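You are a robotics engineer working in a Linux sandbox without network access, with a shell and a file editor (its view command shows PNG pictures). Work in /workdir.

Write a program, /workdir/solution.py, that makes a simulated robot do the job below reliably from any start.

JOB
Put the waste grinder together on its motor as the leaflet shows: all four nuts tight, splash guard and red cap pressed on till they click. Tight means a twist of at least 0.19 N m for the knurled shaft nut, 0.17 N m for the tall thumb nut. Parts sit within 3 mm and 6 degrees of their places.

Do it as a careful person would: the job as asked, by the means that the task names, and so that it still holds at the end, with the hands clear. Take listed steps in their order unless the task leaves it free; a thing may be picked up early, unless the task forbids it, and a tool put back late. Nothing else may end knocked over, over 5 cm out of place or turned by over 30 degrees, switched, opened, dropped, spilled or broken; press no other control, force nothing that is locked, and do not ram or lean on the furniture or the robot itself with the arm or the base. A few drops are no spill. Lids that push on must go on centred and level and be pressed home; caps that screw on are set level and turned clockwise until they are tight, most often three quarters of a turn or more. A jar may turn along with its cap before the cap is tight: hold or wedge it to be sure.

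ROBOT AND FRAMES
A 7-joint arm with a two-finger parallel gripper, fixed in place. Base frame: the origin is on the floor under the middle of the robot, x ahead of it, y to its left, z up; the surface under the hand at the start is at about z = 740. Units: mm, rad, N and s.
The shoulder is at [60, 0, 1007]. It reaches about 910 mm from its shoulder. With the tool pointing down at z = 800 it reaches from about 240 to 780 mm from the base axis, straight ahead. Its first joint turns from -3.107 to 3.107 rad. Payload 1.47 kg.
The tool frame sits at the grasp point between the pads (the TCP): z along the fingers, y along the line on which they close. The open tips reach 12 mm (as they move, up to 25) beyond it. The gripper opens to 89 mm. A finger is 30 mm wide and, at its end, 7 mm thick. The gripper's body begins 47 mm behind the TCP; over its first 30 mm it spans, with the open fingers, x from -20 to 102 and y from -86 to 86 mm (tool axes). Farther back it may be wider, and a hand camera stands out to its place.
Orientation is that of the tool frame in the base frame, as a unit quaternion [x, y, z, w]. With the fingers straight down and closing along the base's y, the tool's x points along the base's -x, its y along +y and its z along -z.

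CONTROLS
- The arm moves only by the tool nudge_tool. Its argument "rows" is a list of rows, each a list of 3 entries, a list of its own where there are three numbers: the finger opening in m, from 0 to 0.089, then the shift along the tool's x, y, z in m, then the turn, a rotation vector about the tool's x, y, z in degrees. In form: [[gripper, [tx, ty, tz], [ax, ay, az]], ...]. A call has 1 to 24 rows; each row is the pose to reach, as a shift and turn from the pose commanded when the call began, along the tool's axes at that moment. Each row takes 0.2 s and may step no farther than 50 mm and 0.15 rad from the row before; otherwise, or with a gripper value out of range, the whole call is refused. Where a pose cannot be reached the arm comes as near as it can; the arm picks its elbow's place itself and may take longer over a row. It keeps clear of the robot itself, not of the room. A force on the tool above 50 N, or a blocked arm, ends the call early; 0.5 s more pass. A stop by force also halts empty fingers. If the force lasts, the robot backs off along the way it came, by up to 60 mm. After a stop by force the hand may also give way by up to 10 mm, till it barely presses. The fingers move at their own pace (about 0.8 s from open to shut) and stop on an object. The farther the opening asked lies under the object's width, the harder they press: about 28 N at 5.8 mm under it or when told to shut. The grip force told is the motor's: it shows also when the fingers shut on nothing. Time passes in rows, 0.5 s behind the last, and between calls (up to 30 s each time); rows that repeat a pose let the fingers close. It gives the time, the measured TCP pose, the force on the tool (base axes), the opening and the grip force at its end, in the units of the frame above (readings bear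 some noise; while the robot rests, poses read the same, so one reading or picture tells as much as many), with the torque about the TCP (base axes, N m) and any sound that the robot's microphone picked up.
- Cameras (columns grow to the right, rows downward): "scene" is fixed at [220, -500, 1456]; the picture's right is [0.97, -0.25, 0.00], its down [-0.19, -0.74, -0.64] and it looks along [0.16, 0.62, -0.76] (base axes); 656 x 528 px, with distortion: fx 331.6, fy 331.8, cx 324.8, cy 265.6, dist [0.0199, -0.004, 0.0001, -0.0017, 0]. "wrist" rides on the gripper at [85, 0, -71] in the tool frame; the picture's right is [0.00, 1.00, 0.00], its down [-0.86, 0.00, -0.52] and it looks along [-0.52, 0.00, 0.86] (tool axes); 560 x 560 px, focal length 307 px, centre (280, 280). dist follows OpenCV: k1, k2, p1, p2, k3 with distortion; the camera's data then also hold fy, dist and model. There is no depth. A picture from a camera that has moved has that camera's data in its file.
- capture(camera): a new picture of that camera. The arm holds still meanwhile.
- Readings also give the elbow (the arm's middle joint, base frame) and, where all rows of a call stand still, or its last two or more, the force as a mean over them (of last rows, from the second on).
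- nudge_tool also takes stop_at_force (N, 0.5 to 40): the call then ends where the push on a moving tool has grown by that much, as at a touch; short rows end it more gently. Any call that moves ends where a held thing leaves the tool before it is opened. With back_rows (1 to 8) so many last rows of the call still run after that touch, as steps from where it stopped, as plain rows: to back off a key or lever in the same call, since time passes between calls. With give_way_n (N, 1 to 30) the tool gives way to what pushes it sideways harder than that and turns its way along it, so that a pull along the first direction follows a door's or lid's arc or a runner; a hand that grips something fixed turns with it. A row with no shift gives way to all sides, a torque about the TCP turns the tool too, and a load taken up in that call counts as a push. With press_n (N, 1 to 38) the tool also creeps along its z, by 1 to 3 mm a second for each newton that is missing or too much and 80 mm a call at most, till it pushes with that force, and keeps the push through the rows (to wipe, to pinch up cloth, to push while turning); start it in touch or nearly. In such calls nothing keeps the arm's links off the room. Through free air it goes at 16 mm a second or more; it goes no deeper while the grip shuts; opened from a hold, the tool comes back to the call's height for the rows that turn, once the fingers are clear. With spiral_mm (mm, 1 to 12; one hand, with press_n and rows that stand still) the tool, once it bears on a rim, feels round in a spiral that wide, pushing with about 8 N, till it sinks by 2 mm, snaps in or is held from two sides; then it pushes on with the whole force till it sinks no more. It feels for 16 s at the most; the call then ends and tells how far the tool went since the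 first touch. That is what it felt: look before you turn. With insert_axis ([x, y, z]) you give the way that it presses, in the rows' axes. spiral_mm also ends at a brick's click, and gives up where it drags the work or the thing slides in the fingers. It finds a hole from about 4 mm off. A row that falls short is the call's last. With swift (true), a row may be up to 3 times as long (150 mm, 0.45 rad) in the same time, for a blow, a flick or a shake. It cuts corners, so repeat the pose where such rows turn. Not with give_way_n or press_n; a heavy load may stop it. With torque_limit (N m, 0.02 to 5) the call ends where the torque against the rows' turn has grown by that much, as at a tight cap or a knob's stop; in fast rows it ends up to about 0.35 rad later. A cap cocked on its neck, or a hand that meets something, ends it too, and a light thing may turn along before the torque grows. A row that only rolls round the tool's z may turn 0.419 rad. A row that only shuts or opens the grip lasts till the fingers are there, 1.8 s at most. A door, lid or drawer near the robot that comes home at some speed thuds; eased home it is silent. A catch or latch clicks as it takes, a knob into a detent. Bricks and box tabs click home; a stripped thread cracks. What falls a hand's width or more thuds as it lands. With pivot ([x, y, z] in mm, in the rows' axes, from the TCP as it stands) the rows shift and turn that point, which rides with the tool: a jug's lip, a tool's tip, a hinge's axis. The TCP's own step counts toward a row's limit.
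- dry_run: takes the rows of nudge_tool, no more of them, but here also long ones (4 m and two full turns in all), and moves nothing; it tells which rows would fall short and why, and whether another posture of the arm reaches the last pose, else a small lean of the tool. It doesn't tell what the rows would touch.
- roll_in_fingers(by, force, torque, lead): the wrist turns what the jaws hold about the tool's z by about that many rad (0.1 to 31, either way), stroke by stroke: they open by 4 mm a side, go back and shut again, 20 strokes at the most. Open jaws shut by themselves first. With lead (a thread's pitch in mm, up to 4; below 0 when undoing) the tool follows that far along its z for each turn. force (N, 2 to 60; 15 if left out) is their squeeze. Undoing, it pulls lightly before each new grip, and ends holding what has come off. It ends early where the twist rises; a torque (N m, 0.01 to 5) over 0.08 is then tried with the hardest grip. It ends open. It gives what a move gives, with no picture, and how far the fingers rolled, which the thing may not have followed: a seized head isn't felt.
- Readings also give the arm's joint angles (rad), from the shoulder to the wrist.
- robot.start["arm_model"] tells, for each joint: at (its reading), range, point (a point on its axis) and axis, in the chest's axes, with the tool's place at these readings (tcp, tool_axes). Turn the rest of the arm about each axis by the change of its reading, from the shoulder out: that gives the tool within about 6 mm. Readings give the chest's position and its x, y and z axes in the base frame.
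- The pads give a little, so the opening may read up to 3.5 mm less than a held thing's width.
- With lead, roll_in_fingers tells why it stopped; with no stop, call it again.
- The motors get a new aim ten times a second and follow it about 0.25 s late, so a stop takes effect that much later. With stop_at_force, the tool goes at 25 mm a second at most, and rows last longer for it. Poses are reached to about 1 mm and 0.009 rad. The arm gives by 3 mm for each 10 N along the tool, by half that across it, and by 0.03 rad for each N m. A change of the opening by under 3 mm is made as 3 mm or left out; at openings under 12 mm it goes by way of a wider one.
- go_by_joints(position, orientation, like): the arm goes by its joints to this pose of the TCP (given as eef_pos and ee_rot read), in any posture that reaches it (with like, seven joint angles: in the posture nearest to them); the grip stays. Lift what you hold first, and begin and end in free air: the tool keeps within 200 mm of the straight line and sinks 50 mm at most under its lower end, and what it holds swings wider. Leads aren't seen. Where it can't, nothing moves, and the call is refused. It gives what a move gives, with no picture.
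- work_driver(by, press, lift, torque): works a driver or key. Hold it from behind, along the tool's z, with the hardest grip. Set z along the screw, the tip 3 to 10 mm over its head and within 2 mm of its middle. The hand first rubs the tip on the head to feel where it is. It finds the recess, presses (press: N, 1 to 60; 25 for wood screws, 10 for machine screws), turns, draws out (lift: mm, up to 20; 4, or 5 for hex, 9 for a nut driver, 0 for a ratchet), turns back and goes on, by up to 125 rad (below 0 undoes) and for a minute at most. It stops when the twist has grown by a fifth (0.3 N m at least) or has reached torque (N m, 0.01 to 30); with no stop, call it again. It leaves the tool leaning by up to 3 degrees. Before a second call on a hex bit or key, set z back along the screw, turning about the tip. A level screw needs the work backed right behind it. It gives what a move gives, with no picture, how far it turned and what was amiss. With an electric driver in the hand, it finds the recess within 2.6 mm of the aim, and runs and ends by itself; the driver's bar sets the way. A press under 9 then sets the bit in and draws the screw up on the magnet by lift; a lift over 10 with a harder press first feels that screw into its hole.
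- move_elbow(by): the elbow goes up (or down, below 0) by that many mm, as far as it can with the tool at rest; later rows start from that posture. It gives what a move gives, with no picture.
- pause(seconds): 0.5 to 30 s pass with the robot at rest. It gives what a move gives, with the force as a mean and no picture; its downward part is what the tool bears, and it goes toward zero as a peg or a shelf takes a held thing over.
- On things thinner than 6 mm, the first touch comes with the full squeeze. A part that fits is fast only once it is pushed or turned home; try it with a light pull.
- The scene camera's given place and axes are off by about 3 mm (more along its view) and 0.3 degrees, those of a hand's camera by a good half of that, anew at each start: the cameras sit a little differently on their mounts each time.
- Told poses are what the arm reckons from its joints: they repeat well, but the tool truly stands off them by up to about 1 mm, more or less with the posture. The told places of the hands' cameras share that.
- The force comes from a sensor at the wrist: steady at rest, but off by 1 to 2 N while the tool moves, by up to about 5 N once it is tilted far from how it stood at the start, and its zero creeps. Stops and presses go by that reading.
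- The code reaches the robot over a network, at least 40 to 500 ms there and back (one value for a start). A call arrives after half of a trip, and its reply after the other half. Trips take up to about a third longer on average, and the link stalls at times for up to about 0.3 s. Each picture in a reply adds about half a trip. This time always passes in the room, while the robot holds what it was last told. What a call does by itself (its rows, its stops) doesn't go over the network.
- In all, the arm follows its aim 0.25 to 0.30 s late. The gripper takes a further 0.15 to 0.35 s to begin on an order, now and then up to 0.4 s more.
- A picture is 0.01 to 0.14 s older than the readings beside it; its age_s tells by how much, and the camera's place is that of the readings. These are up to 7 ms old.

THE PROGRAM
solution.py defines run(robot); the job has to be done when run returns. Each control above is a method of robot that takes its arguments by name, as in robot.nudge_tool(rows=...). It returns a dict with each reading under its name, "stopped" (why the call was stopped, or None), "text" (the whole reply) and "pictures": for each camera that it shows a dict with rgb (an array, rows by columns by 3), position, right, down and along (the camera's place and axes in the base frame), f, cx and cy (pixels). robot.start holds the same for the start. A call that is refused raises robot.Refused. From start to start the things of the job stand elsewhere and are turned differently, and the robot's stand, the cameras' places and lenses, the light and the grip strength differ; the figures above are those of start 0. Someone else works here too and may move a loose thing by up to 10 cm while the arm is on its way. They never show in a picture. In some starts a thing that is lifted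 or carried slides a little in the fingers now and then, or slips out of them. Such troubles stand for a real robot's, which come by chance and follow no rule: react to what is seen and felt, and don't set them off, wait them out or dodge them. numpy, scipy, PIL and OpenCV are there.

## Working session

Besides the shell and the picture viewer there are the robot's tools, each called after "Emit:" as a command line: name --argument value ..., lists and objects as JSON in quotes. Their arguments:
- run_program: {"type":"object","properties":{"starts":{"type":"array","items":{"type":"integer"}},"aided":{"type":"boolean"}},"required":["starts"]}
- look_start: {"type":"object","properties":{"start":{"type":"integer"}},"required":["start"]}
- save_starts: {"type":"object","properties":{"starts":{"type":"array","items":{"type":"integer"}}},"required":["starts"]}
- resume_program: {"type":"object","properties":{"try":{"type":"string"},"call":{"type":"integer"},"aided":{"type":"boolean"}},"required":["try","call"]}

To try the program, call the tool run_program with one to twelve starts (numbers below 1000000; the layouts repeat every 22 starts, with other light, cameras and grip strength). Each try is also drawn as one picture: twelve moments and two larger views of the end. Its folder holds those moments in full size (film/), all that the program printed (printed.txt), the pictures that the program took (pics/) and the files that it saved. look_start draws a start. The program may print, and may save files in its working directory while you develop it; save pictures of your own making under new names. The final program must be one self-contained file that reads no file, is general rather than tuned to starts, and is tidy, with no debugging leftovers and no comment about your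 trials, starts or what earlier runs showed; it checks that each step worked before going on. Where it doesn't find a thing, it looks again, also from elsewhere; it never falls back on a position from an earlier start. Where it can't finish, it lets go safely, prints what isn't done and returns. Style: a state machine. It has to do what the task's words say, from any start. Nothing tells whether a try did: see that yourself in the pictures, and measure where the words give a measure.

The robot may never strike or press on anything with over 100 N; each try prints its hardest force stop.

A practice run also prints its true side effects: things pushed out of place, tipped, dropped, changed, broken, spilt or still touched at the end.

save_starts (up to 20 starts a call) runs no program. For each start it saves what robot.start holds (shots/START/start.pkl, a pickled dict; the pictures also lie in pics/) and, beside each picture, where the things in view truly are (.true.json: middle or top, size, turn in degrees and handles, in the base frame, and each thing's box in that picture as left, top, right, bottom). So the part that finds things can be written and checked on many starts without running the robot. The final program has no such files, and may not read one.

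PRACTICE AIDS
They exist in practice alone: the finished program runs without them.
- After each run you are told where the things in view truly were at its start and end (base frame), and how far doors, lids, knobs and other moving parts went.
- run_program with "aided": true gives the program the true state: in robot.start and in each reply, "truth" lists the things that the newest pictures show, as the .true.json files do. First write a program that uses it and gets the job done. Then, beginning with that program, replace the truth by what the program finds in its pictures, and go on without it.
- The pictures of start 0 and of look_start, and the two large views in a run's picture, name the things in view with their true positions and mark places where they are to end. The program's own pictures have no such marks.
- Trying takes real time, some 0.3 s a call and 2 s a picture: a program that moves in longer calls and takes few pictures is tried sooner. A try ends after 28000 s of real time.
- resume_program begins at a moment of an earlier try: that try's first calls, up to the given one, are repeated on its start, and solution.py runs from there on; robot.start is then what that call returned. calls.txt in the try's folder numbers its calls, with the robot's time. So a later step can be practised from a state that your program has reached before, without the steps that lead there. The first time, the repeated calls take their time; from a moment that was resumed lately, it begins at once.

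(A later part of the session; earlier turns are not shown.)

Emit:
run_program --starts '[144,145,146,147,148,149,150,151,152,153,154,159]'

```text
start 144: the program ran to its end; ended at 1243 s after 772 calls; force stops 0; side effects: none; picture: runs/040_start144/film.png
truly, at the start (base frame, mm): shaft seal middle [100.0, 401.0, 744.0], turned 24.0 degrees; shaft spacer middle [255.0, 264.0, 745.0], turned 47.0 degrees; spinning plate middle [409.0, 275.0, 748.0], turned -137.0 degrees; swivel lug middle [127.0, 484.0, 746.0], turned -81.0 degrees; swivel lug middle [479.0, 140.0, 746.0], turned 10.0 degrees; grind ring middle [511.0, 385.0, 760.0], turned 60.0 degrees; grinder hopper middle [216.0, 659.0, 781.0], turned -37.0 degrees; knurled shaft nut middle [152.0, 309.0, 748.0], turned -65.0 degrees; tall thumb nut middle [181.0, 351.0, 751.0], turned 171.0 degrees; tall thumb nut middle [141.0, 436.0, 750.0], turned 148.0 degrees; tall thumb nut middle [287.0, 327.0, 750.0], turned -150.0 degrees; splash guard middle [0.0, 490.0, 748.0], turned 78.0 degrees; inlet cap middle [150.0, 537.0, 749.0], turned 166.0 degrees; grinder motor middle [324.0, 465.0, 814.0], turned -45.0 degrees
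truly, at the end (base frame, mm): spinning plate middle [314.0, 455.0, 870.0], turned -48.0 degrees; swivel lug middle [338.0, 426.0, 870.0], turned -51.0 degrees; swivel lug middle [289.0, 482.0, 870.0], turned 134.0 degrees; grinder hopper middle [319.0, 461.0, 896.0], turned -45.0 degrees; knurled shaft nut middle [313.0, 455.0, 886.0], turned 10.0 degrees; tall thumb nut middle [239.0, 490.0, 888.0], turned 114.0 degrees; tall thumb nut middle [348.0, 380.0, 888.0], turned 118.0 degrees; tall thumb nut middle [372.0, 513.0, 888.0], turned 42.0 degrees; splash guard middle [314.0, 455.0, 935.0], turned 46.0 degrees; inlet cap middle [267.0, 409.0, 923.0], turned 104.0 degrees; grinder motor middle [324.0, 465.0, 814.0], turned -45.0 degrees; nut holder middle [355.0, 179.0, 751.0], turned -45.0 degrees; leaflet middle [502.0, 702.0, 873.0], turned -41.0 degrees
Trouble: stopped while lifting: stopped in row 7: the held thing left the tool; the commanded pose is now the measured one
The grinder is together.

start 145: the program ran to its end; ended at 1729 s after 843 calls; force stops 0; side effects: none; picture: runs/040_start145/film.png
truly, at the start (base frame, mm): shaft seal middle [380.0, 240.0, 744.0], turned 148.0 degrees; shaft spacer middle [323.0, 230.0, 745.0], turned 30.0 degrees; spinning plate middle [501.0, 204.0, 748.0], turned -45.0 degrees; swivel lug middle [253.0, 330.0, 746.0], turned 40.0 degrees; swivel lug middle [303.0, 284.0, 746.0], turned 120.0 degrees; grind ring middle [616.0, 307.0, 760.0], turned 170.0 degrees; grinder hopper middle [287.0, 587.0, 781.0], turned -43.0 degrees; knurled shaft nut middle [537.0, 86.0, 748.0], turned 72.0 degrees; tall thumb nut middle [417.0, 139.0, 755.0], turned 72.0 degrees; tall thumb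 nut middle [646.0, 162.0, 751.0], turned 168.0 degrees; tall thumb nut middle [310.0, 180.0, 751.0], turned 99.0 degrees; splash guard middle [163.0, 410.0, 748.0], turned -27.0 degrees; inlet cap middle [234.0, 276.0, 749.0], turned -65.0 degrees; nut holder middle [419.0, 94.0, 751.0], turned -32.0 degrees
truly, at the end (base frame, mm): spinning plate middle [385.0, 381.0, 870.0], turned -53.0 degrees; swivel lug middle [363.0, 410.0, 870.0], turned 129.0 degrees; swivel lug middle [408.0, 351.0, 870.0], turned -51.0 degrees; grinder hopper middle [392.0, 386.0, 896.0], turned -49.0 degrees; knurled shaft nut middle [385.0, 381.0, 886.0], turned -171.0 degrees; tall thumb nut middle [313.0, 420.0, 888.0], turned 57.0 degrees; tall thumb nut middle [416.0, 305.0, 888.0], turned -73.0 degrees; tall thumb nut middle [447.0, 435.0, 888.0], turned 98.0 degrees; splash guard middle [386.0, 382.0, 935.0], turned -47.0 degrees; inlet cap middle [337.0, 338.0, 923.0], turned -97.0 degrees; grinder motor middle [396.0, 391.0, 814.0], turned -48.0 degrees; nut holder middle [414.0, 91.0, 751.0], turned -33.0 degrees; leaflet middle [524.0, 657.0, 873.0], turned -48.0 degrees
Trouble: the fingers met something by the thumb nut
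Trouble: the fingers met something by the thumb nut
Trouble: stopped on the way: stopped in row 8: the held thing left the tool; the commanded pose is now the measured one
The grinder is together.

start 146: the program ran to its end; ended at 1517 s after 765 calls; force stops 0; side effects: none; picture: runs/040_start146/film.png
truly, at the start (base frame, mm): shaft seal middle [82.0, 462.0, 744.0], turned -120.0 degrees; shaft spacer middle [226.0, 364.0, 745.0], turned -64.0 degrees; spinning plate middle [470.0, 309.0, 748.0], turned 142.0 degrees; swivel lug middle [488.0, 111.0, 746.0], turned -60.0 degrees; swivel lug middle [204.0, 462.0, 746.0], turned -32.0 degrees; grind ring middle [558.0, 420.0, 760.0], turned -50.0 degrees; grinder hopper middle [247.0, 722.0, 781.0], turned -132.0 degrees; knurled shaft nut middle [260.0, 438.0, 748.0], turned -139.0 degrees; tall thumb nut middle [312.0, 204.0, 751.0], turned -101.0 degrees; tall thumb nut middle [308.0, 343.0, 750.0], turned -101.0 degrees; tall thumb nut middle [635.0, 333.0, 750.0], turned -163.0 degrees; splash guard middle [158.0, 543.0, 748.0], turned 26.0 degrees; inlet cap middle [-6.0, 561.0, 749.0], turned 114.0 degrees; grinder motor middle [359.0, 500.0, 814.0], turned -45.0 degrees; nut holder middle [391.0, 214.0, 751.0], turned -45.0 degrees
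truly, at the end (base frame, mm): spinning plate middle [349.0, 490.0, 870.0], turned 135.0 degrees; swivel lug middle [375.0, 464.0, 870.0], turned -45.0 degrees; swivel lug middle [322.0, 517.0, 870.0], turned 135.0 degrees; grind ring middle [349.0, 491.0, 863.0], turned 24.0 degrees; grinder hopper middle [354.0, 496.0, 896.0], turned -45.0 degrees; knurled shaft nut middle [349.0, 490.0, 886.0], turned 149.0 degrees; tall thumb nut middle [407.0, 548.0, 888.0], turned -23.0 degrees; tall thumb nut middle [274.0, 525.0, 888.0], turned 173.0 degrees; tall thumb nut middle [383.0, 416.0, 888.0], turned 58.0 degrees; splash guard middle [349.0, 491.0, 935.0], turned -2.0 degrees; inlet cap middle [302.0, 444.0, 923.0], turned -156.0 degrees; grinder motor middle [359.0, 501.0, 814.0], turned -45.0 degrees; nut holder middle [389.0, 214.0, 751.0], turned -44.0 degrees; leaflet middle [594.0, 709.0, 873.0], turned -48.0 degrees
The grinder is together.

start 147: the program ran to its end; ended at 1523 s after 813 calls; force stops 0; side effects: none; picture: runs/040_start147/film.png
truly, at the start (base frame, mm): shaft seal middle [351.0, -280.0, 744.0], turned -56.0 degrees; shaft spacer middle [33.0, -491.0, 745.0], turned -114.0 degrees; spinning plate middle [190.0, -595.0, 748.0], turned -84.0 degrees; swivel lug middle [304.0, -382.0, 746.0], turned 66.0 degrees; swivel lug middle [337.0, -334.0, 746.0], turned 121.0 degrees; grind ring middle [370.0, -635.0, 760.0], turned -147.0 degrees; grinder hopper middle [624.0, -332.0, 781.0], turned -124.0 degrees; knurled shaft nut middle [284.0, -245.0, 748.0], turned 153.0 degrees; tall thumb nut middle [139.0, -447.0, 755.0], turned 127.0 degrees; tall thumb nut middle [68.0, -550.0, 751.0], turned -150.0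 degrees; tall thumb nut middle [300.0, -486.0, 750.0], turned 91.0 degrees; splash guard middle [453.0, -154.0, 748.0], turned 63.0 degrees; inlet cap middle [523.0, -83.0, 749.0], turned 121.0 degrees; nut holder middle [164.0, -441.0, 751.0], turned -120.0 degrees
truly, at the end (base frame, mm): spinning plate middle [419.0, -420.0, 870.0], turned -137.0 degrees; swivel lug middle [391.0, -445.0, 870.0], turned -139.0 degrees; swivel lug middle [446.0, -394.0, 870.0], turned 42.0 degrees; grind ring middle [420.0, -420.0, 863.0], turned -177.0 degrees; grinder hopper middle [425.0, -425.0, 896.0], turned -135.0 degrees; knurled shaft nut middle [419.0, -420.0, 886.0], turned 48.0 degrees; tall thumb nut middle [477.0, -478.0, 888.0], turned -108.0 degrees; tall thumb nut middle [454.0, -345.0, 888.0], turned 161.0 degrees; tall thumb nut middle [345.0, -454.0, 888.0], turned -34.0 degrees; splash guard middle [420.0, -420.0, 935.0], turned 17.0 degrees; inlet cap middle [373.0, -373.0, 923.0], turned -148.0 degrees; grinder motor middle [430.0, -430.0, 814.0], turned -135.0 degrees; nut holder middle [164.0, -440.0, 751.0], turned -119.0 degrees; leaflet middle [589.0, -689.0, 873.0], turned -137.0 degrees
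The grinder is together.

start 148: the program ran to its end; ended at 1482 s after 709 calls; force stops 0; side effects: none; picture: runs/040_start148/film.png
truly, at the start (base frame, mm): shaft seal middle [358.0, 389.0, 744.0], turned 6.0 degrees; shaft spacer middle [529.0, 404.0, 745.0], turned 79.0 degrees; spinning plate middle [584.0, 274.0, 748.0], turned 153.0 degrees; swivel lug middle [300.0, 345.0, 746.0], turned -88.0 degrees; swivel lug middle [239.0, 576.0, 746.0], turned -165.0 degrees; grind ring middle [629.0, 453.0, 760.0], turned -48.0 degrees; grinder hopper middle [354.0, 722.0, 781.0], turned -41.0 degrees; knurled shaft nut middle [403.0, 293.0, 748.0], turned 44.0 degrees; tall thumb nut middle [255.0, 383.0, 751.0], turned 163.0 degrees; tall thumb nut middle [471.0, 325.0, 751.0], turned -83.0 degrees; tall thumb nut middle [417.0, 342.0, 750.0], turned 145.0 degrees; splash guard middle [132.0, 585.0, 748.0], turned 38.0 degrees; inlet cap middle [314.0, 563.0, 749.0], turned 146.0 degrees; grinder motor middle [430.0, 500.0, 814.0], turned -45.0 degrees
truly, at the end (base frame, mm): spinning plate middle [419.0, 490.0, 870.0], turned 136.0 degrees; swivel lug middle [446.0, 465.0, 870.0], turned -43.0 degrees; swivel lug middle [393.0, 516.0, 870.0], turned 136.0 degrees; grind ring middle [420.0, 491.0, 863.0], turned -18.0 degrees; grinder hopper middle [425.0, 496.0, 896.0], turned -45.0 degrees; knurled shaft nut middle [419.0, 490.0, 886.0], turned 61.0 degrees; tall thumb nut middle [345.0, 525.0, 888.0], turned -90.0 degrees; tall thumb nut middle [478.0, 548.0, 888.0], turned -3.0 degrees; tall thumb nut middle [454.0, 416.0, 888.0], turned -48.0 degrees; splash guard middle [420.0, 491.0, 935.0], turned 23.0 degrees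; inlet cap middle [373.0, 445.0, 923.0], turned 57.0 degrees; grinder motor middle [430.0, 500.0, 814.0], turned -45.0 degrees; nut holder middle [460.0, 214.0, 751.0], turned -44.0 degrees; leaflet middle [674.0, 719.0, 873.0], turned -45.0 degrees
The grinder is together.

start 149: the program ran to its end; ended at 1176 s after 716 calls; force stops 0; side effects: none; picture: runs/040_start149/film.png
truly, at the start (base frame, mm): shaft seal middle [258.0, 444.0, 744.0], turned -7.0 degrees; shaft spacer middle [412.0, 190.0, 745.0], turned 37.0 degrees; spinning plate middle [571.0, 274.0, 748.0], turned -45.0 degrees; swivel lug middle [298.0, 392.0, 746.0], turned -77.0 degrees; grind ring middle [696.0, 355.0, 760.0], turned -68.0 degrees; grinder hopper middle [362.0, 656.0, 781.0], turned -40.0 degrees; knurled shaft nut middle [399.0, 272.0, 748.0], turned -78.0 degrees; tall thumb nut middle [658.0, 183.0, 751.0], turned -100.0 degrees; tall thumb nut middle [571.0, 81.0, 750.0], turned -136.0 degrees; tall thumb nut middle [546.0, 209.0, 750.0], turned 30.0 degrees; splash guard middle [182.0, 548.0, 748.0], turned -56.0 degrees; inlet cap middle [365.0, 341.0, 749.0], turned -29.0 degrees; nut holder middle [497.0, 179.0, 751.0], turned -45.0 degrees
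truly, at the end (base frame, mm): spinning plate middle [455.0, 455.0, 870.0], turned -49.0 degrees; swivel lug middle [430.0, 483.0, 870.0], turned 135.0 degrees; swivel lug middle [479.0, 428.0, 870.0], turned -48.0 degrees; grinder hopper middle [460.0, 461.0, 896.0], turned -45.0 degrees; knurled shaft nut middle [455.0, 455.0, 886.0], turned 10.0 degrees; tall thumb nut middle [513.0, 513.0, 888.0], turned 36.0 degrees; tall thumb nut middle [381.0, 490.0, 888.0], turned -22.0 degrees; tall thumb nut middle [489.0, 380.0, 888.0], turned 14.0 degrees; splash guard middle [455.0, 456.0, 935.0], turned -74.0 degrees; inlet cap middle [408.0, 409.0, 923.0], turned -89.0 degrees; grinder motor middle [465.0, 465.0, 814.0], turned -45.0 degrees; nut holder middle [496.0, 179.0, 751.0], turned -45.0 degrees; leaflet middle [721.0, 667.0, 873.0], turned -46.0 degrees
The grinder is together.

start 150: the program ran to its end; ended at 1234 s after 747 calls; force stops 0; side effects: none; picture: runs/040_start150/film.png
truly, at the start (base frame, mm): shaft seal middle [287.0, 430.0, 744.0], turned 121.0 degrees; shaft spacer middle [312.0, 558.0, 745.0], turned -112.0 degrees; spinning plate middle [487.0, 82.0, 748.0], turned 91.0 degrees; swivel lug middle [621.0, 270.0, 746.0], turned -127.0 degrees; swivel lug middle [314.0, 272.0, 746.0], turned 60.0 degrees; grind ring middle [444.0, -66.0, 760.0], turned -82.0 degrees; grinder hopper middle [568.0, 491.0, 781.0], turned -84.0 degrees; knurled shaft nut middle [556.0, -44.0, 748.0], turned -40.0 degrees; tall thumb nut middle [375.0, 227.0, 751.0], turned 141.0 degrees; tall thumb nut middle [355.0, 145.0, 750.0], turned -159.0 degrees; tall thumb nut middle [294.0, 188.0, 750.0], turned -159.0 degrees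; splash guard middle [387.0, 463.0, 748.0], turned -33.0 degrees; inlet cap middle [646.0, 179.0, 749.0], turned -158.0 degrees; grinder motor middle [507.0, 250.0, 814.0], turned -90.0 degrees; nut holder middle [328.0, 25.0, 751.0], turned -90.0 degrees
truly, at the end (base frame, mm): spinning plate middle [491.0, 248.0, 870.0], turned 88.0 degrees; swivel lug middle [490.0, 211.0, 870.0], turned -92.0 degrees; swivel lug middle [493.0, 286.0, 870.0], turned 90.0 degrees; grinder hopper middle [499.0, 248.0, 896.0], turned -90.0 degrees; knurled shaft nut middle [491.0, 248.0, 886.0], turned 34.0 degrees; tall thumb nut middle [463.0, 171.0, 888.0], turned 52.0 degrees; tall thumb nut middle [463.0, 325.0, 888.0], turned 104.0 degrees; tall thumb nut middle [573.0, 248.0, 888.0], turned -48.0 degrees; splash guard middle [492.0, 248.0, 935.0], turned -47.0 degrees; inlet cap middle [426.0, 248.0, 923.0], turned 111.0 degrees; grinder motor middle [505.0, 248.0, 814.0], turned -90.0 degrees; nut holder middle [328.0, 26.0, 751.0], turned -90.0 degrees; leaflet middle [802.0, 192.0, 873.0], turned -91.0 degrees
Trouble: the spacer is not in the fingers
The grinder is together.

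start 151: the program ran to its end; ended at 1160 s after 690 calls; force stops 0; side effects: none; picture: runs/040_start151/film.png
truly, at the start (base frame, mm): shaft seal middle [493.0, 64.0, 744.0], turned 89.0 degrees; shaft spacer middle [426.0, -36.0, 745.0], turned -133.0 degrees; spinning plate middle [548.0, -210.0, 748.0], turned -90.0 degrees; swivel lug middle [428.0, 96.0, 746.0], turned 128.0 degrees; swivel lug middle [446.0, 40.0, 746.0], turned 91.0 degrees; grind ring middle [720.0, -204.0, 760.0], turned -85.0 degrees; grinder hopper middle [638.0, 200.0, 781.0], turned -7.0 degrees; knurled shaft nut middle [449.0, -117.0, 748.0], turned 62.0 degrees; tall thumb nut middle [529.0, -325.0, 750.0], turned -132.0 degrees; tall thumb nut middle [557.0, -122.0, 751.0], turned -6.0 degrees; tall thumb nut middle [456.0, -37.0, 750.0], turned -143.0 degrees; splash guard middle [386.0, 272.0, 748.0], turned -27.0 degrees; inlet cap middle [487.0, 222.0, 749.0], turned 140.0 degrees; nut holder middle [428.0, -225.0, 751.0], turned -90.0 degrees; housing seal middle [433.0, -425.0, 743.0], turned -90.0 degrees; inlet elbow middle [555.0, -420.0, 755.0], turned -90.0 degrees
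truly, at the end (base frame, mm): spinning plate middle [594.0, 0.0, 870.0], turned -94.0 degrees; swivel lug middle [596.0, 38.0, 870.0], turned 88.0 degrees; swivel lug middle [591.0, -37.0, 870.0], turned -94.0 degrees; grinder hopper middle [601.0, 0.0, 896.0], turned -90.0 degrees; knurled shaft nut middle [593.0, 0.0, 886.0], turned -151.0 degrees; tall thumb nut middle [565.0, 77.0, 888.0], turned 176.0 degrees; tall thumb nut middle [565.0, -77.0, 888.0], turned -21.0 degrees; tall thumb nut middle [675.0, 0.0, 888.0], turned -19.0 degrees; splash guard middle [593.0, 0.0, 935.0], turned -45.0 degrees; inlet cap middle [527.0, 1.0, 923.0], turned 109.0 degrees; grinder motor middle [608.0, 0.0, 814.0], turned -90.0 degrees; nut holder middle [427.0, -224.0, 751.0], turned -89.0 degrees; leaflet middle [920.0, 0.0, 873.0], turned -90.0 degrees
The grinder is together.

start 152: the program ran to its end; ended at 1432 s after 798 calls; force stops 0; side effects: none; picture: runs/040_start152/film.png
truly, at the start (base frame, mm): shaft seal middle [197.0, 417.0, 744.0], turned -123.0 degrees; shaft spacer middle [336.0, 209.0, 745.0], turned 9.0 degrees; spinning plate middle [576.0, 160.0, 748.0], turned -48.0 degrees; swivel lug middle [307.0, 389.0, 746.0], turned 36.0 degrees; swivel lug middle [348.0, 340.0, 746.0], turned -46.0 degrees; grind ring middle [685.0, 299.0, 760.0], turned -35.0 degrees; grinder hopper middle [314.0, 611.0, 781.0], turned -45.0 degrees; knurled shaft nut middle [224.0, 486.0, 748.0], turned 10.0 degrees; tall thumb nut middle [278.0, 327.0, 751.0], turned 161.0 degrees; tall thumb nut middle [546.0, 293.0, 751.0], turned -52.0 degrees; tall thumb nut middle [473.0, 227.0, 751.0], turned 170.0 degrees; splash guard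 middle [122.0, 531.0, 748.0], turned 102.0 degrees; inlet cap middle [406.0, 280.0, 749.0], turned 96.0 degrees; grinder motor middle [430.0, 430.0, 814.0], turned -45.0 degrees; nut holder middle [462.0, 144.0, 751.0], turned -45.0 degrees; inlet elbow middle [690.0, 96.0, 755.0], turned -45.0 degrees
truly, at the end (base frame, mm): spinning plate middle [424.0, 417.0, 870.0], turned -54.0 degrees; swivel lug middle [403.0, 447.0, 870.0], turned 126.0 degrees; swivel lug middle [447.0, 387.0, 870.0], turned -56.0 degrees; grind ring middle [424.0, 417.0, 863.0], turned 33.0 degrees; grinder hopper middle [431.0, 422.0, 896.0], turned -49.0 degrees; knurled shaft nut middle [424.0, 417.0, 886.0], turned 36.0 degrees; tall thumb nut middle [353.0, 457.0, 888.0], turned -123.0 degrees; tall thumb nut middle [453.0, 340.0, 888.0], turned 11.0 degrees; tall thumb nut middle [487.0, 470.0, 888.0], turned 5.0 degrees; splash guard middle [425.0, 417.0, 935.0], turned 87.0 degrees; inlet cap middle [375.0, 374.0, 923.0], turned -147.0 degrees; grinder motor middle [435.0, 426.0, 814.0], turned -50.0 degrees; nut holder middle [460.0, 145.0, 751.0], turned -44.0 degrees; leaflet middle [593.0, 671.0, 873.0], turned -39.0 degrees
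Trouble: stopped on the way: stopped in row 5: the held thing left the tool; the commanded pose is now the measured one
Trouble: stopped while lifting: stopped in row 2: the held thing left the tool; the commanded pose is now the measured one
The grinder is together.

start 153: the program ran to its end; ended at 1443 s after 851 calls; force stops 0; side effects: none; picture: runs/040_start153/film.png
truly, at the start (base frame, mm): shaft seal middle [329.0, 415.0, 744.0], turned 71.0 degrees; shaft spacer middle [443.0, 273.0, 745.0], turned -69.0 degrees; spinning plate middle [506.0, -35.0, 748.0], turned -141.0 degrees; swivel lug middle [353.0, 306.0, 746.0], turned -116.0 degrees; swivel lug middle [436.0, 116.0, 746.0], turned 97.0 degrees; grind ring middle [666.0, -63.0, 760.0], turned -88.0 degrees; grinder hopper middle [632.0, 362.0, 781.0], turned -102.0 degrees; knurled shaft nut middle [341.0, 259.0, 748.0], turned 65.0 degrees; tall thumb nut middle [702.0, 101.0, 751.0], turned 33.0 degrees; tall thumb nut middle [545.0, -187.0, 751.0], turned 63.0 degrees; tall thumb nut middle [383.0, 121.0, 750.0], turned 121.0 degrees; splash guard middle [450.0, 380.0, 748.0], turned -150.0 degrees; inlet cap middle [354.0, 195.0, 749.0], turned 97.0 degrees
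truly, at the end (base frame, mm): spinning plate middle [543.0, 151.0, 870.0], turned -92.0 degrees; swivel lug middle [545.0, 188.0, 870.0], turned 88.0 degrees; swivel lug middle [542.0, 113.0, 870.0], turned -93.0 degrees; grinder hopper middle [551.0, 150.0, 896.0], turned -90.0 degrees; knurled shaft nut middle [543.0, 150.0, 886.0], turned 132.0 degrees; tall thumb nut middle [515.0, 73.0, 888.0], turned 109.0 degrees; tall thumb nut middle [515.0, 227.0, 888.0], turned 116.0 degrees; tall thumb nut middle [625.0, 150.0, 888.0], turned 27.0 degrees; splash guard middle [544.0, 150.0, 935.0], turned 179.0 degrees; inlet cap middle [478.0, 151.0, 923.0], turned 67.0 degrees; grinder motor middle [558.0, 150.0, 814.0], turned -90.0 degrees; nut holder middle [379.0, -76.0, 751.0], turned -90.0 degrees; leaflet middle [871.0, 30.0, 873.0], turned -92.0 degrees
Trouble: the fingers met something by the lug
Trouble: stopped while lifting: stopped in row 3: the held thing left the tool; the commanded pose is now the measured one
Trouble: stopped while lifting: stopped in row 6: the held thing left the tool; the commanded pose is now the measured one
The grinder is together.

start 154: the program ran to its end; ended at 1356 s after 774 calls; force stops 0; side effects: none; picture: runs/040_start154/film.png
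truly, at the start (base frame, mm): shaft seal middle [294.0, 265.0, 744.0], turned -108.0 degrees; shaft spacer middle [276.0, -207.0, 745.0], turned -5.0 degrees; spinning plate middle [449.0, -269.0, 748.0], turned 83.0 degrees; swivel lug middle [370.0, 162.0, 746.0], turned 48.0 degrees; swivel lug middle [423.0, -143.0, 746.0], turned -17.0 degrees; grind ring middle [672.0, -250.0, 760.0], turned 107.0 degrees; grinder hopper middle [560.0, 254.0, 781.0], turned -87.0 degrees; knurled shaft nut middle [632.0, -73.0, 748.0], turned 90.0 degrees; tall thumb nut middle [276.0, 98.0, 750.0], turned -141.0 degrees; tall thumb nut middle [332.0, -300.0, 751.0], turned -174.0 degrees; tall thumb nut middle [363.0, 53.0, 751.0], turned 147.0 degrees; splash guard middle [395.0, 275.0, 748.0], turned 111.0 degrees; inlet cap middle [349.0, -70.0, 749.0], turned 41.0 degrees; grinder motor middle [507.0, 50.0, 814.0], turned -90.0 degrees
truly, at the end (base frame, mm): spinning plate middle [495.0, 46.0, 870.0], turned 87.0 degrees; swivel lug middle [493.0, 9.0, 870.0], turned -92.0 degrees; swivel lug middle [496.0, 84.0, 870.0], turned 89.0 degrees; grinder hopper middle [502.0, 46.0, 896.0], turned -94.0 degrees; knurled shaft nut middle [495.0, 46.0, 886.0], turned -150.0 degrees; tall thumb nut middle [472.0, 125.0, 888.0], turned 92.0 degrees; tall thumb nut middle [462.0, -29.0, 888.0], turned 35.0 degrees; tall thumb nut middle [577.0, 40.0, 888.0], turned 14.0 degrees; splash guard middle [495.0, 46.0, 935.0], turned 91.0 degrees; inlet cap middle [429.0, 51.0, 923.0], turned 114.0 degrees; grinder motor middle [509.0, 45.0, 814.0], turned -94.0 degrees; nut holder middle [326.0, -174.0, 751.0], turned -90.0 degrees; leaflet middle [776.0, 97.0, 873.0], turned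 -88.0 degrees
Trouble: the lug is not in the fingers
Trouble: stopped on the way: stopped in row 8: the held thing left the tool; the commanded pose is now the measured one
The grinder is together.

start 159: the program ran to its end; ended at 1781 s after 789 calls; force stops 0; side effects: none; picture: runs/040_start159/film.png
truly, at the start (base frame, mm): shaft seal middle [445.0, 341.0, 744.0], turned -130.0 degrees; shaft spacer middle [265.0, 416.0, 745.0], turned -35.0 degrees; spinning plate middle [675.0, 315.0, 748.0], turned -32.0 degrees; swivel lug middle [629.0, 210.0, 746.0], turned 15.0 degrees; swivel lug middle [354.0, 420.0, 746.0], turned -108.0 degrees; grind ring middle [853.0, 337.0, 760.0], turned -50.0 degrees; grinder hopper middle [421.0, 646.0, 781.0], turned -41.0 degrees; knurled shaft nut middle [782.0, 234.0, 748.0], turned -100.0 degrees; tall thumb nut middle [423.0, 248.0, 750.0], turned -83.0 degrees; tall thumb nut middle [509.0, 297.0, 750.0], turned -122.0 degrees; tall thumb nut middle [624.0, 99.0, 750.0], turned 163.0 degrees; splash guard middle [292.0, 514.0, 748.0], turned 159.0 degrees; inlet cap middle [389.0, 450.0, 749.0], turned 141.0 degrees; grinder motor middle [536.0, 465.0, 814.0], turned -45.0 degrees
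truly, at the end (base frame, mm): spinning plate middle [526.0, 455.0, 870.0], turned -49.0 degrees; swivel lug middle [501.0, 483.0, 870.0], turned 133.0 degrees; swivel lug middle [550.0, 427.0, 870.0], turned -51.0 degrees; grind ring middle [526.0, 455.0, 863.0], turned -28.0 degrees; grinder hopper middle [530.0, 460.0, 896.0], turned -45.0 degrees; knurled shaft nut middle [526.0, 455.0, 886.0], turned -21.0 degrees; tall thumb nut middle [584.0, 513.0, 888.0], turned -113.0 degrees; tall thumb nut middle [451.0, 490.0, 888.0], turned 13.0 degrees; tall thumb nut middle [560.0, 380.0, 888.0], turned -6.0 degrees; splash guard middle [525.0, 455.0, 935.0], turned 130.0 degrees; inlet cap middle [478.0, 409.0, 923.0], turned 36.0 degrees; grinder motor middle [536.0, 465.0, 814.0], turned -45.0 degrees; nut holder middle [568.0, 182.0, 751.0], turned -45.0 degrees; leaflet middle [713.0, 679.0, 873.0], turned -40.0 degrees
The grinder is together.
```

```bash
cd /workdir; ls runs/040_start152 runs/040_start152/film | head -50; grep -n "tighten" runs/040_*/log.txt | cut -c1-200 | head -70
```

```text
runs/040_start152:
calls.txt
film
film.png
log.txt
pics
printed.txt
rec.pkl
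sheet.png
solution.py

runs/040_start152/film:
00_0s.png
01_43s.png
02_112s.png
03_178s.png
04_258s.png
05_359s.png
06_496s.png
07_680s.png
08_890s.png
09_1095s.png
10_1292s.png
11_1432s.png
runs/040_start144/log.txt:46:     tighten 1.00 turns 6.11 range -1.4 1.4 Mz [0.   0.02 0.06 0.14 0.09 0.11 0.18 0.16 0.19 0.09 0.07 0.21 0.22 0.25 0.25 0.4 ] F [0.  0.2 0.8] maxF 5
runs/040_start144/log.txt:83:     tighten 1.00 turns 6.11 range -0.9 1.4 Mz [0.01 0.01 0.17 0.22 0.24 0.19 0.15 0.18 0.24 0.26 0.29 0.33] F [ 2.  -1.4  0.6] maxF 5
runs/040_start144/log.txt:101:     tighten 1.00 turns 6.15 range -1.4 1.4 Mz [0.01 0.01 0.16 0.16 0.21 0.22 0.27 0.29 0.27 0.24 0.24 0.19 0.18 0.22 0.29 0.31] F [-0.1  0.3 -0.1] maxF 5
runs/040_start144/log.txt:117:     tighten 1.00 turns 6.11 range -0.7 1.4 Mz [0.01 0.02 0.09 0.21 0.23 0.24 0.26 0.23 0.16 0.22 0.24 0.28 0.3  0.33] F [1.7 3.2 0.3] maxF 5
runs/040_start145/log.txt:47:     tighten 1.00 turns 6.10 range -1.4 1.4 Mz [-0.03 -0.04  0.05  0.09  0.06  0.08  0.17  0.11  0.14  0.07  0.15  0.15  0.18  0.21  0.28] F [ 1.3 -2.2 -0.3] maxF 4
runs/040_start145/log.txt:84:     tighten 1.00 turns 6.13 range -1.4 1.4 Mz [-0.03 -0.03  0.13  0.15  0.15  0.19  0.23  0.22  0.17  0.14  0.16  0.18  0.21  0.27  0.26] F [ 4.2  1.6 -0.4] maxF 5
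runs/040_start145/log.txt:101:     tighten 1.00 turns 6.18 range -1.4 1.4 Mz [-0.02 -0.04  0.04  0.08  0.08  0.15  0.13  0.13  0.21  0.24  0.23  0.21  0.18  0.18  0.11  0.17  0.23  0.24  0.27  0.23] F
runs/040_start145/log.txt:139:     tighten 1.00 turns 6.18 range -1.4 1.4 Mz [-0.01  0.    0.05  0.08  0.1   0.12  0.17  0.19  0.21  0.16  0.18  0.21  0.25  0.28  0.27  0.33] F [0.4 0.  1. ] maxF 9
runs/040_start146/log.txt:41:     tighten 1.00 turns 6.06 range -1.4 1.4 Mz [-0.02 -0.01  0.04  0.13  0.11  0.11  0.17  0.13  0.28] F [ 1.1  0.3 -1.4] maxF 5
runs/040_start146/log.txt:68:     tighten 1.00 turns 6.08 range -0.8 0.8 Mz [ 0.   -0.01  0.14  0.2   0.18  0.25  0.26  0.29  0.31] F [ 4.   3.5 -0.2] maxF 5
runs/040_start146/log.txt:86:     tighten 1.00 turns 6.10 range -1.4 1.4 Mz [0.   0.06 0.13 0.16 0.18 0.18 0.21 0.24 0.28 0.3  0.33] F [0.7 2.4 0.2] maxF 8
runs/040_start146/log.txt:106:     tighten 1.00 turns 6.15 range -1.4 1.4 Mz [0.   0.01 0.07 0.1  0.11 0.15 0.21 0.21 0.29 0.24 0.26 0.21 0.21 0.18 0.24 0.25 0.35] F [-0.2  1.9  0.4] maxF 4
runs/040_start147/log.txt:78:     tighten 1.00 turns 6.09 range -1.4 1.4 Mz [0.   0.01 0.13 0.22 0.17 0.17 0.26 0.1  0.12 0.11 0.25 0.28 0.3 ] F [ 0.5 -0.8 -0.3] maxF 3
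runs/040_start147/log.txt:108:     tighten 1.00 turns 6.08 range -0.9 1.4 Mz [0.   0.02 0.18 0.2  0.2  0.22 0.23 0.24 0.32] F [-0.2 -0.7 -0.5] maxF 6
runs/040_start147/log.txt:122:     tighten 1.00 turns 6.14 range -1.4 1.4 Mz [ 0.   -0.02  0.18  0.16  0.19  0.26  0.26  0.28  0.25  0.2   0.16  0.19  0.18  0.27  0.29] F [-2.1 -2.4  0. ] maxF 4
runs/040_start147/log.txt:146:     tighten 1.00 turns 6.16 range -1.4 1.4 Mz [0.   0.01 0.08 0.11 0.16 0.18 0.2  0.23 0.23 0.27 0.22 0.23 0.15 0.15 0.22 0.25 0.26 0.27] F [ 0.8 -0.1 -0.1] maxF 6
runs/040_start148/log.txt:41:     tighten 1.00 turns 6.06 range -1.4 1.4 Mz [-0.02 -0.04  0.15  0.15  0.14  0.1   0.2   0.3 ] F [0.5 0.  0.1] maxF 6
runs/040_start148/log.txt:77:     tighten 1.00 turns 6.09 range -0.8 1.4 Mz [-0.01  0.    0.14  0.18  0.2   0.23  0.26  0.27  0.37] F [0.5 0.6 0.5] maxF 7
runs/040_start148/log.txt:93:     tighten 1.00 turns 6.14 range -0.9 1.4 Mz [ 0.   -0.02  0.14  0.2   0.23  0.26  0.29  0.3   0.25  0.23  0.22  0.19  0.17  0.19  0.27] F [0.4 1.2 0.8] maxF 6
runs/040_start148/log.txt:109:     tighten 1.00 turns 6.14 range -1.4 1.4 Mz [0.   0.02 0.14 0.16 0.25 0.24 0.26 0.25 0.22 0.19 0.15 0.19 0.26 0.26 0.33] F [1.2 3.3 0.2] maxF 4
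runs/040_start149/log.txt:57:     tighten 1.00 turns 6.12 range -1.4 1.4 Mz [0.   0.02 0.07 0.1  0.13 0.13 0.12 0.19 0.12 0.13 0.08 0.17 0.18 0.22 0.26 0.34] F [ 0.  -0.8  0.5] maxF 4
runs/040_start149/log.txt:83:     tighten 1.00 turns 6.08 range -1.4 1.4 Mz [0.   0.   0.21 0.19 0.23 0.27 0.31] F [0.1 0.3 0.4] maxF 6
runs/040_start149/log.txt:99:     tighten 1.00 turns 6.14 range -1.4 1.4 Mz [0.   0.   0.13 0.14 0.2  0.16 0.2  0.25 0.22 0.22 0.2  0.18 0.17 0.22 0.24 0.31] F [0.4 0.1 0.1] maxF 5
runs/040_start149/log.txt:117:     tighten 1.00 turns 6.14 range -1.4 1.4 Mz [-0.01  0.01  0.08  0.11  0.13  0.15  0.2   0.24  0.22  0.22  0.2   0.16  0.15  0.21  0.24  0.31] F [ 0.2 -0.3  0.3] maxF 4
runs/040_start150/log.txt:52:     tighten 1.00 turns 6.10 range -1.4 1.4 Mz [0.   0.01 0.22 0.11 0.21 0.17 0.16 0.14 0.12 0.21 0.19 0.29 0.41] F [-1.1  0.7 -0.1] maxF 4
runs/040_start150/log.txt:78:     tighten 1.00 turns 6.05 range -0.8 0.8 Mz [0.   0.03 0.13 0.16 0.21 0.2  0.26 0.24 0.32] F [ 0.4 -0.7 -0.1] maxF 9
runs/040_start150/log.txt:92:     tighten 1.00 turns 6.05 range -1.4 1.4 Mz [ 0.   -0.03  0.31] F [-0.8 -0.1  0. ] maxF 5
runs/040_start150/log.txt:107:     tighten 1.00 turns 6.10 range -1.4 1.4 Mz [-0.01  0.01  0.2   0.23  0.22  0.21  0.15  0.16  0.2   0.26  0.29] F [-0.5 -0.5  0. ] maxF 5
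runs/040_start151/log.txt:41:     tighten 1.00 turns 6.12 range -1.4 1.4 Mz [-0.02  0.    0.16  0.18  0.2   0.18  0.21  0.17  0.12  0.06  0.22  0.2   0.25  0.24  0.26  0.33] F [0.2 3.1 0.2] maxF 6
runs/040_start151/log.txt:67:     tighten 1.00 turns 6.09 range -1.4 0.8 Mz [-0.02 -0.01  0.1   0.1   0.13  0.17  0.21  0.2   0.31] F [ 0.4 -0.5  0.4] maxF 4
runs/040_start151/log.txt:81:     tighten 1.00 turns 6.10 range -1.4 1.4 Mz [-0.03 -0.01  0.12  0.12  0.13  0.22  0.2   0.2   0.28] F [0.  0.  0.3] maxF 6
runs/040_start151/log.txt:97:     tighten 1.00 turns 6.11 range -1.4 1.4 Mz [-0.03 -0.01  0.12  0.15  0.18  0.19  0.16  0.14  0.15  0.16  0.23  0.23  0.35] F [-0.5 -0.2  0.1] maxF 4
runs/040_start152/log.txt:52:     tighten 1.00 turns 6.11 range -1.4 1.4 Mz [-0.01 -0.01  0.04  0.11  0.13  0.15  0.09  0.19  0.14  0.13  0.08  0.17  0.19  0.15  0.23  0.29] F [ 0.1 -0.4  0.8] maxF 5
runs/040_start152/log.txt:82:     tighten 1.00 turns 6.09 range -1.4 1.4 Mz [-0.02 -0.06  0.13  0.15  0.19  0.23  0.22  0.29] F [2.2 0.8 0. ] maxF 4
runs/040_start152/log.txt:96:     tighten 1.00 turns 6.12 range -1.4 1.4 Mz [-0.03  0.    0.09  0.1   0.13  0.18  0.19  0.23  0.23  0.33] F [ 2.2  0.6 -0.1] maxF 4
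runs/040_start152/log.txt:140:     tighten 1.00 turns 6.09 range -1.4 1.4 Mz [0.01 0.01 0.16 0.16 0.23 0.23 0.23 0.3  0.33] F [-0.7  1.4  0.2] maxF 6
runs/040_start153/log.txt:81:     tighten 1.00 turns 6.07 range -1.4 1.4 Mz [-0.01 -0.01  0.15  0.22  0.18  0.25  0.24  0.25  0.26  0.26  0.4 ] F [-0.7 -0.4  0.5] maxF 5
runs/040_start153/log.txt:109:     tighten 1.00 turns 6.10 range -1.4 1.4 Mz [-0.03 -0.01  0.1   0.17  0.18  0.22  0.21  0.26  0.24  0.28] F [-0.3 -0.4  0.1] maxF 3
runs/040_start153/log.txt:123:     tighten 1.00 turns 6.08 range -1.4 1.4 Mz [-0.02 -0.04  0.16  0.15  0.28  0.22  0.29] F [ 0.2 -0.6  0.1] maxF 3
runs/040_start153/log.txt:143:     tighten 1.00 turns 6.13 range -1.4 1.4 Mz [-0.02 -0.02  0.12  0.11  0.16  0.19  0.21  0.2   0.15  0.11  0.15  0.2   0.23  0.27  0.29] F [2.6 3.4 0.2] maxF 6
runs/040_start154/log.txt:58:     tighten 1.00 turns 6.05 range -1.4 1.4 Mz [-0.01  0.01  0.11  0.15  0.19  0.29] F [-0.1 -0.5 -0.3] maxF 4
runs/040_start154/log.txt:93:     tighten 1.00 turns 6.12 range -1.4 1.4 Mz [0.   0.01 0.25 0.22 0.27 0.27 0.22 0.19 0.16 0.17 0.24 0.24 0.31] F [ 3.6 -1.1 -0.7] maxF 4
runs/040_start154/log.txt:107:     tighten 1.00 turns 6.13 range -0.9 1.4 Mz [0.   0.02 0.15 0.15 0.19 0.24 0.28 0.22 0.2  0.18 0.16 0.25 0.27 0.32] F [ 2.4  4.6 -0.7] maxF 6
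runs/040_start154/log.txt:122:     tighten 1.00 turns 6.10 range -1.4 1.4 Mz [-0.01 -0.03  0.14  0.14  0.19  0.22  0.27  0.29  0.32] F [-1.1 -2.7 -0.4] maxF 7
runs/040_start159/log.txt:50:     tighten 1.00 turns 6.10 range -0.7 1.4 Mz [0.01 0.   0.07 0.14 0.19 0.12 0.15 0.16 0.21 0.19 0.25 0.3  0.3  0.32] F [-0.6  0.5  0. ] maxF 4
runs/040_start159/log.txt:94:     tighten 1.00 turns 6.08 range -0.9 1.1 Mz [0.03 0.07 0.21 0.21 0.26 0.23 0.28 0.24 0.32 0.3  0.35] F [-0.9  0.5 -0.6] maxF 5
runs/040_start159/log.txt:109:     tighten 1.00 turns 6.12 range -1.4 1.4 Mz [-0.03  0.    0.09  0.09  0.11  0.15  0.18  0.22  0.23  0.27  0.26  0.37] F [ 1.3 -0.6 -0.2] maxF 4
runs/040_start159/log.txt:129:     tighten 1.00 turns 6.13 range -1.4 1.4 Mz [-0.03  0.01  0.06  0.11  0.1   0.12  0.18  0.16  0.15  0.13  0.13  0.18  0.2   0.24  0.26  0.35] F [ 0.3 -0.4 -0.3] maxF 6
```

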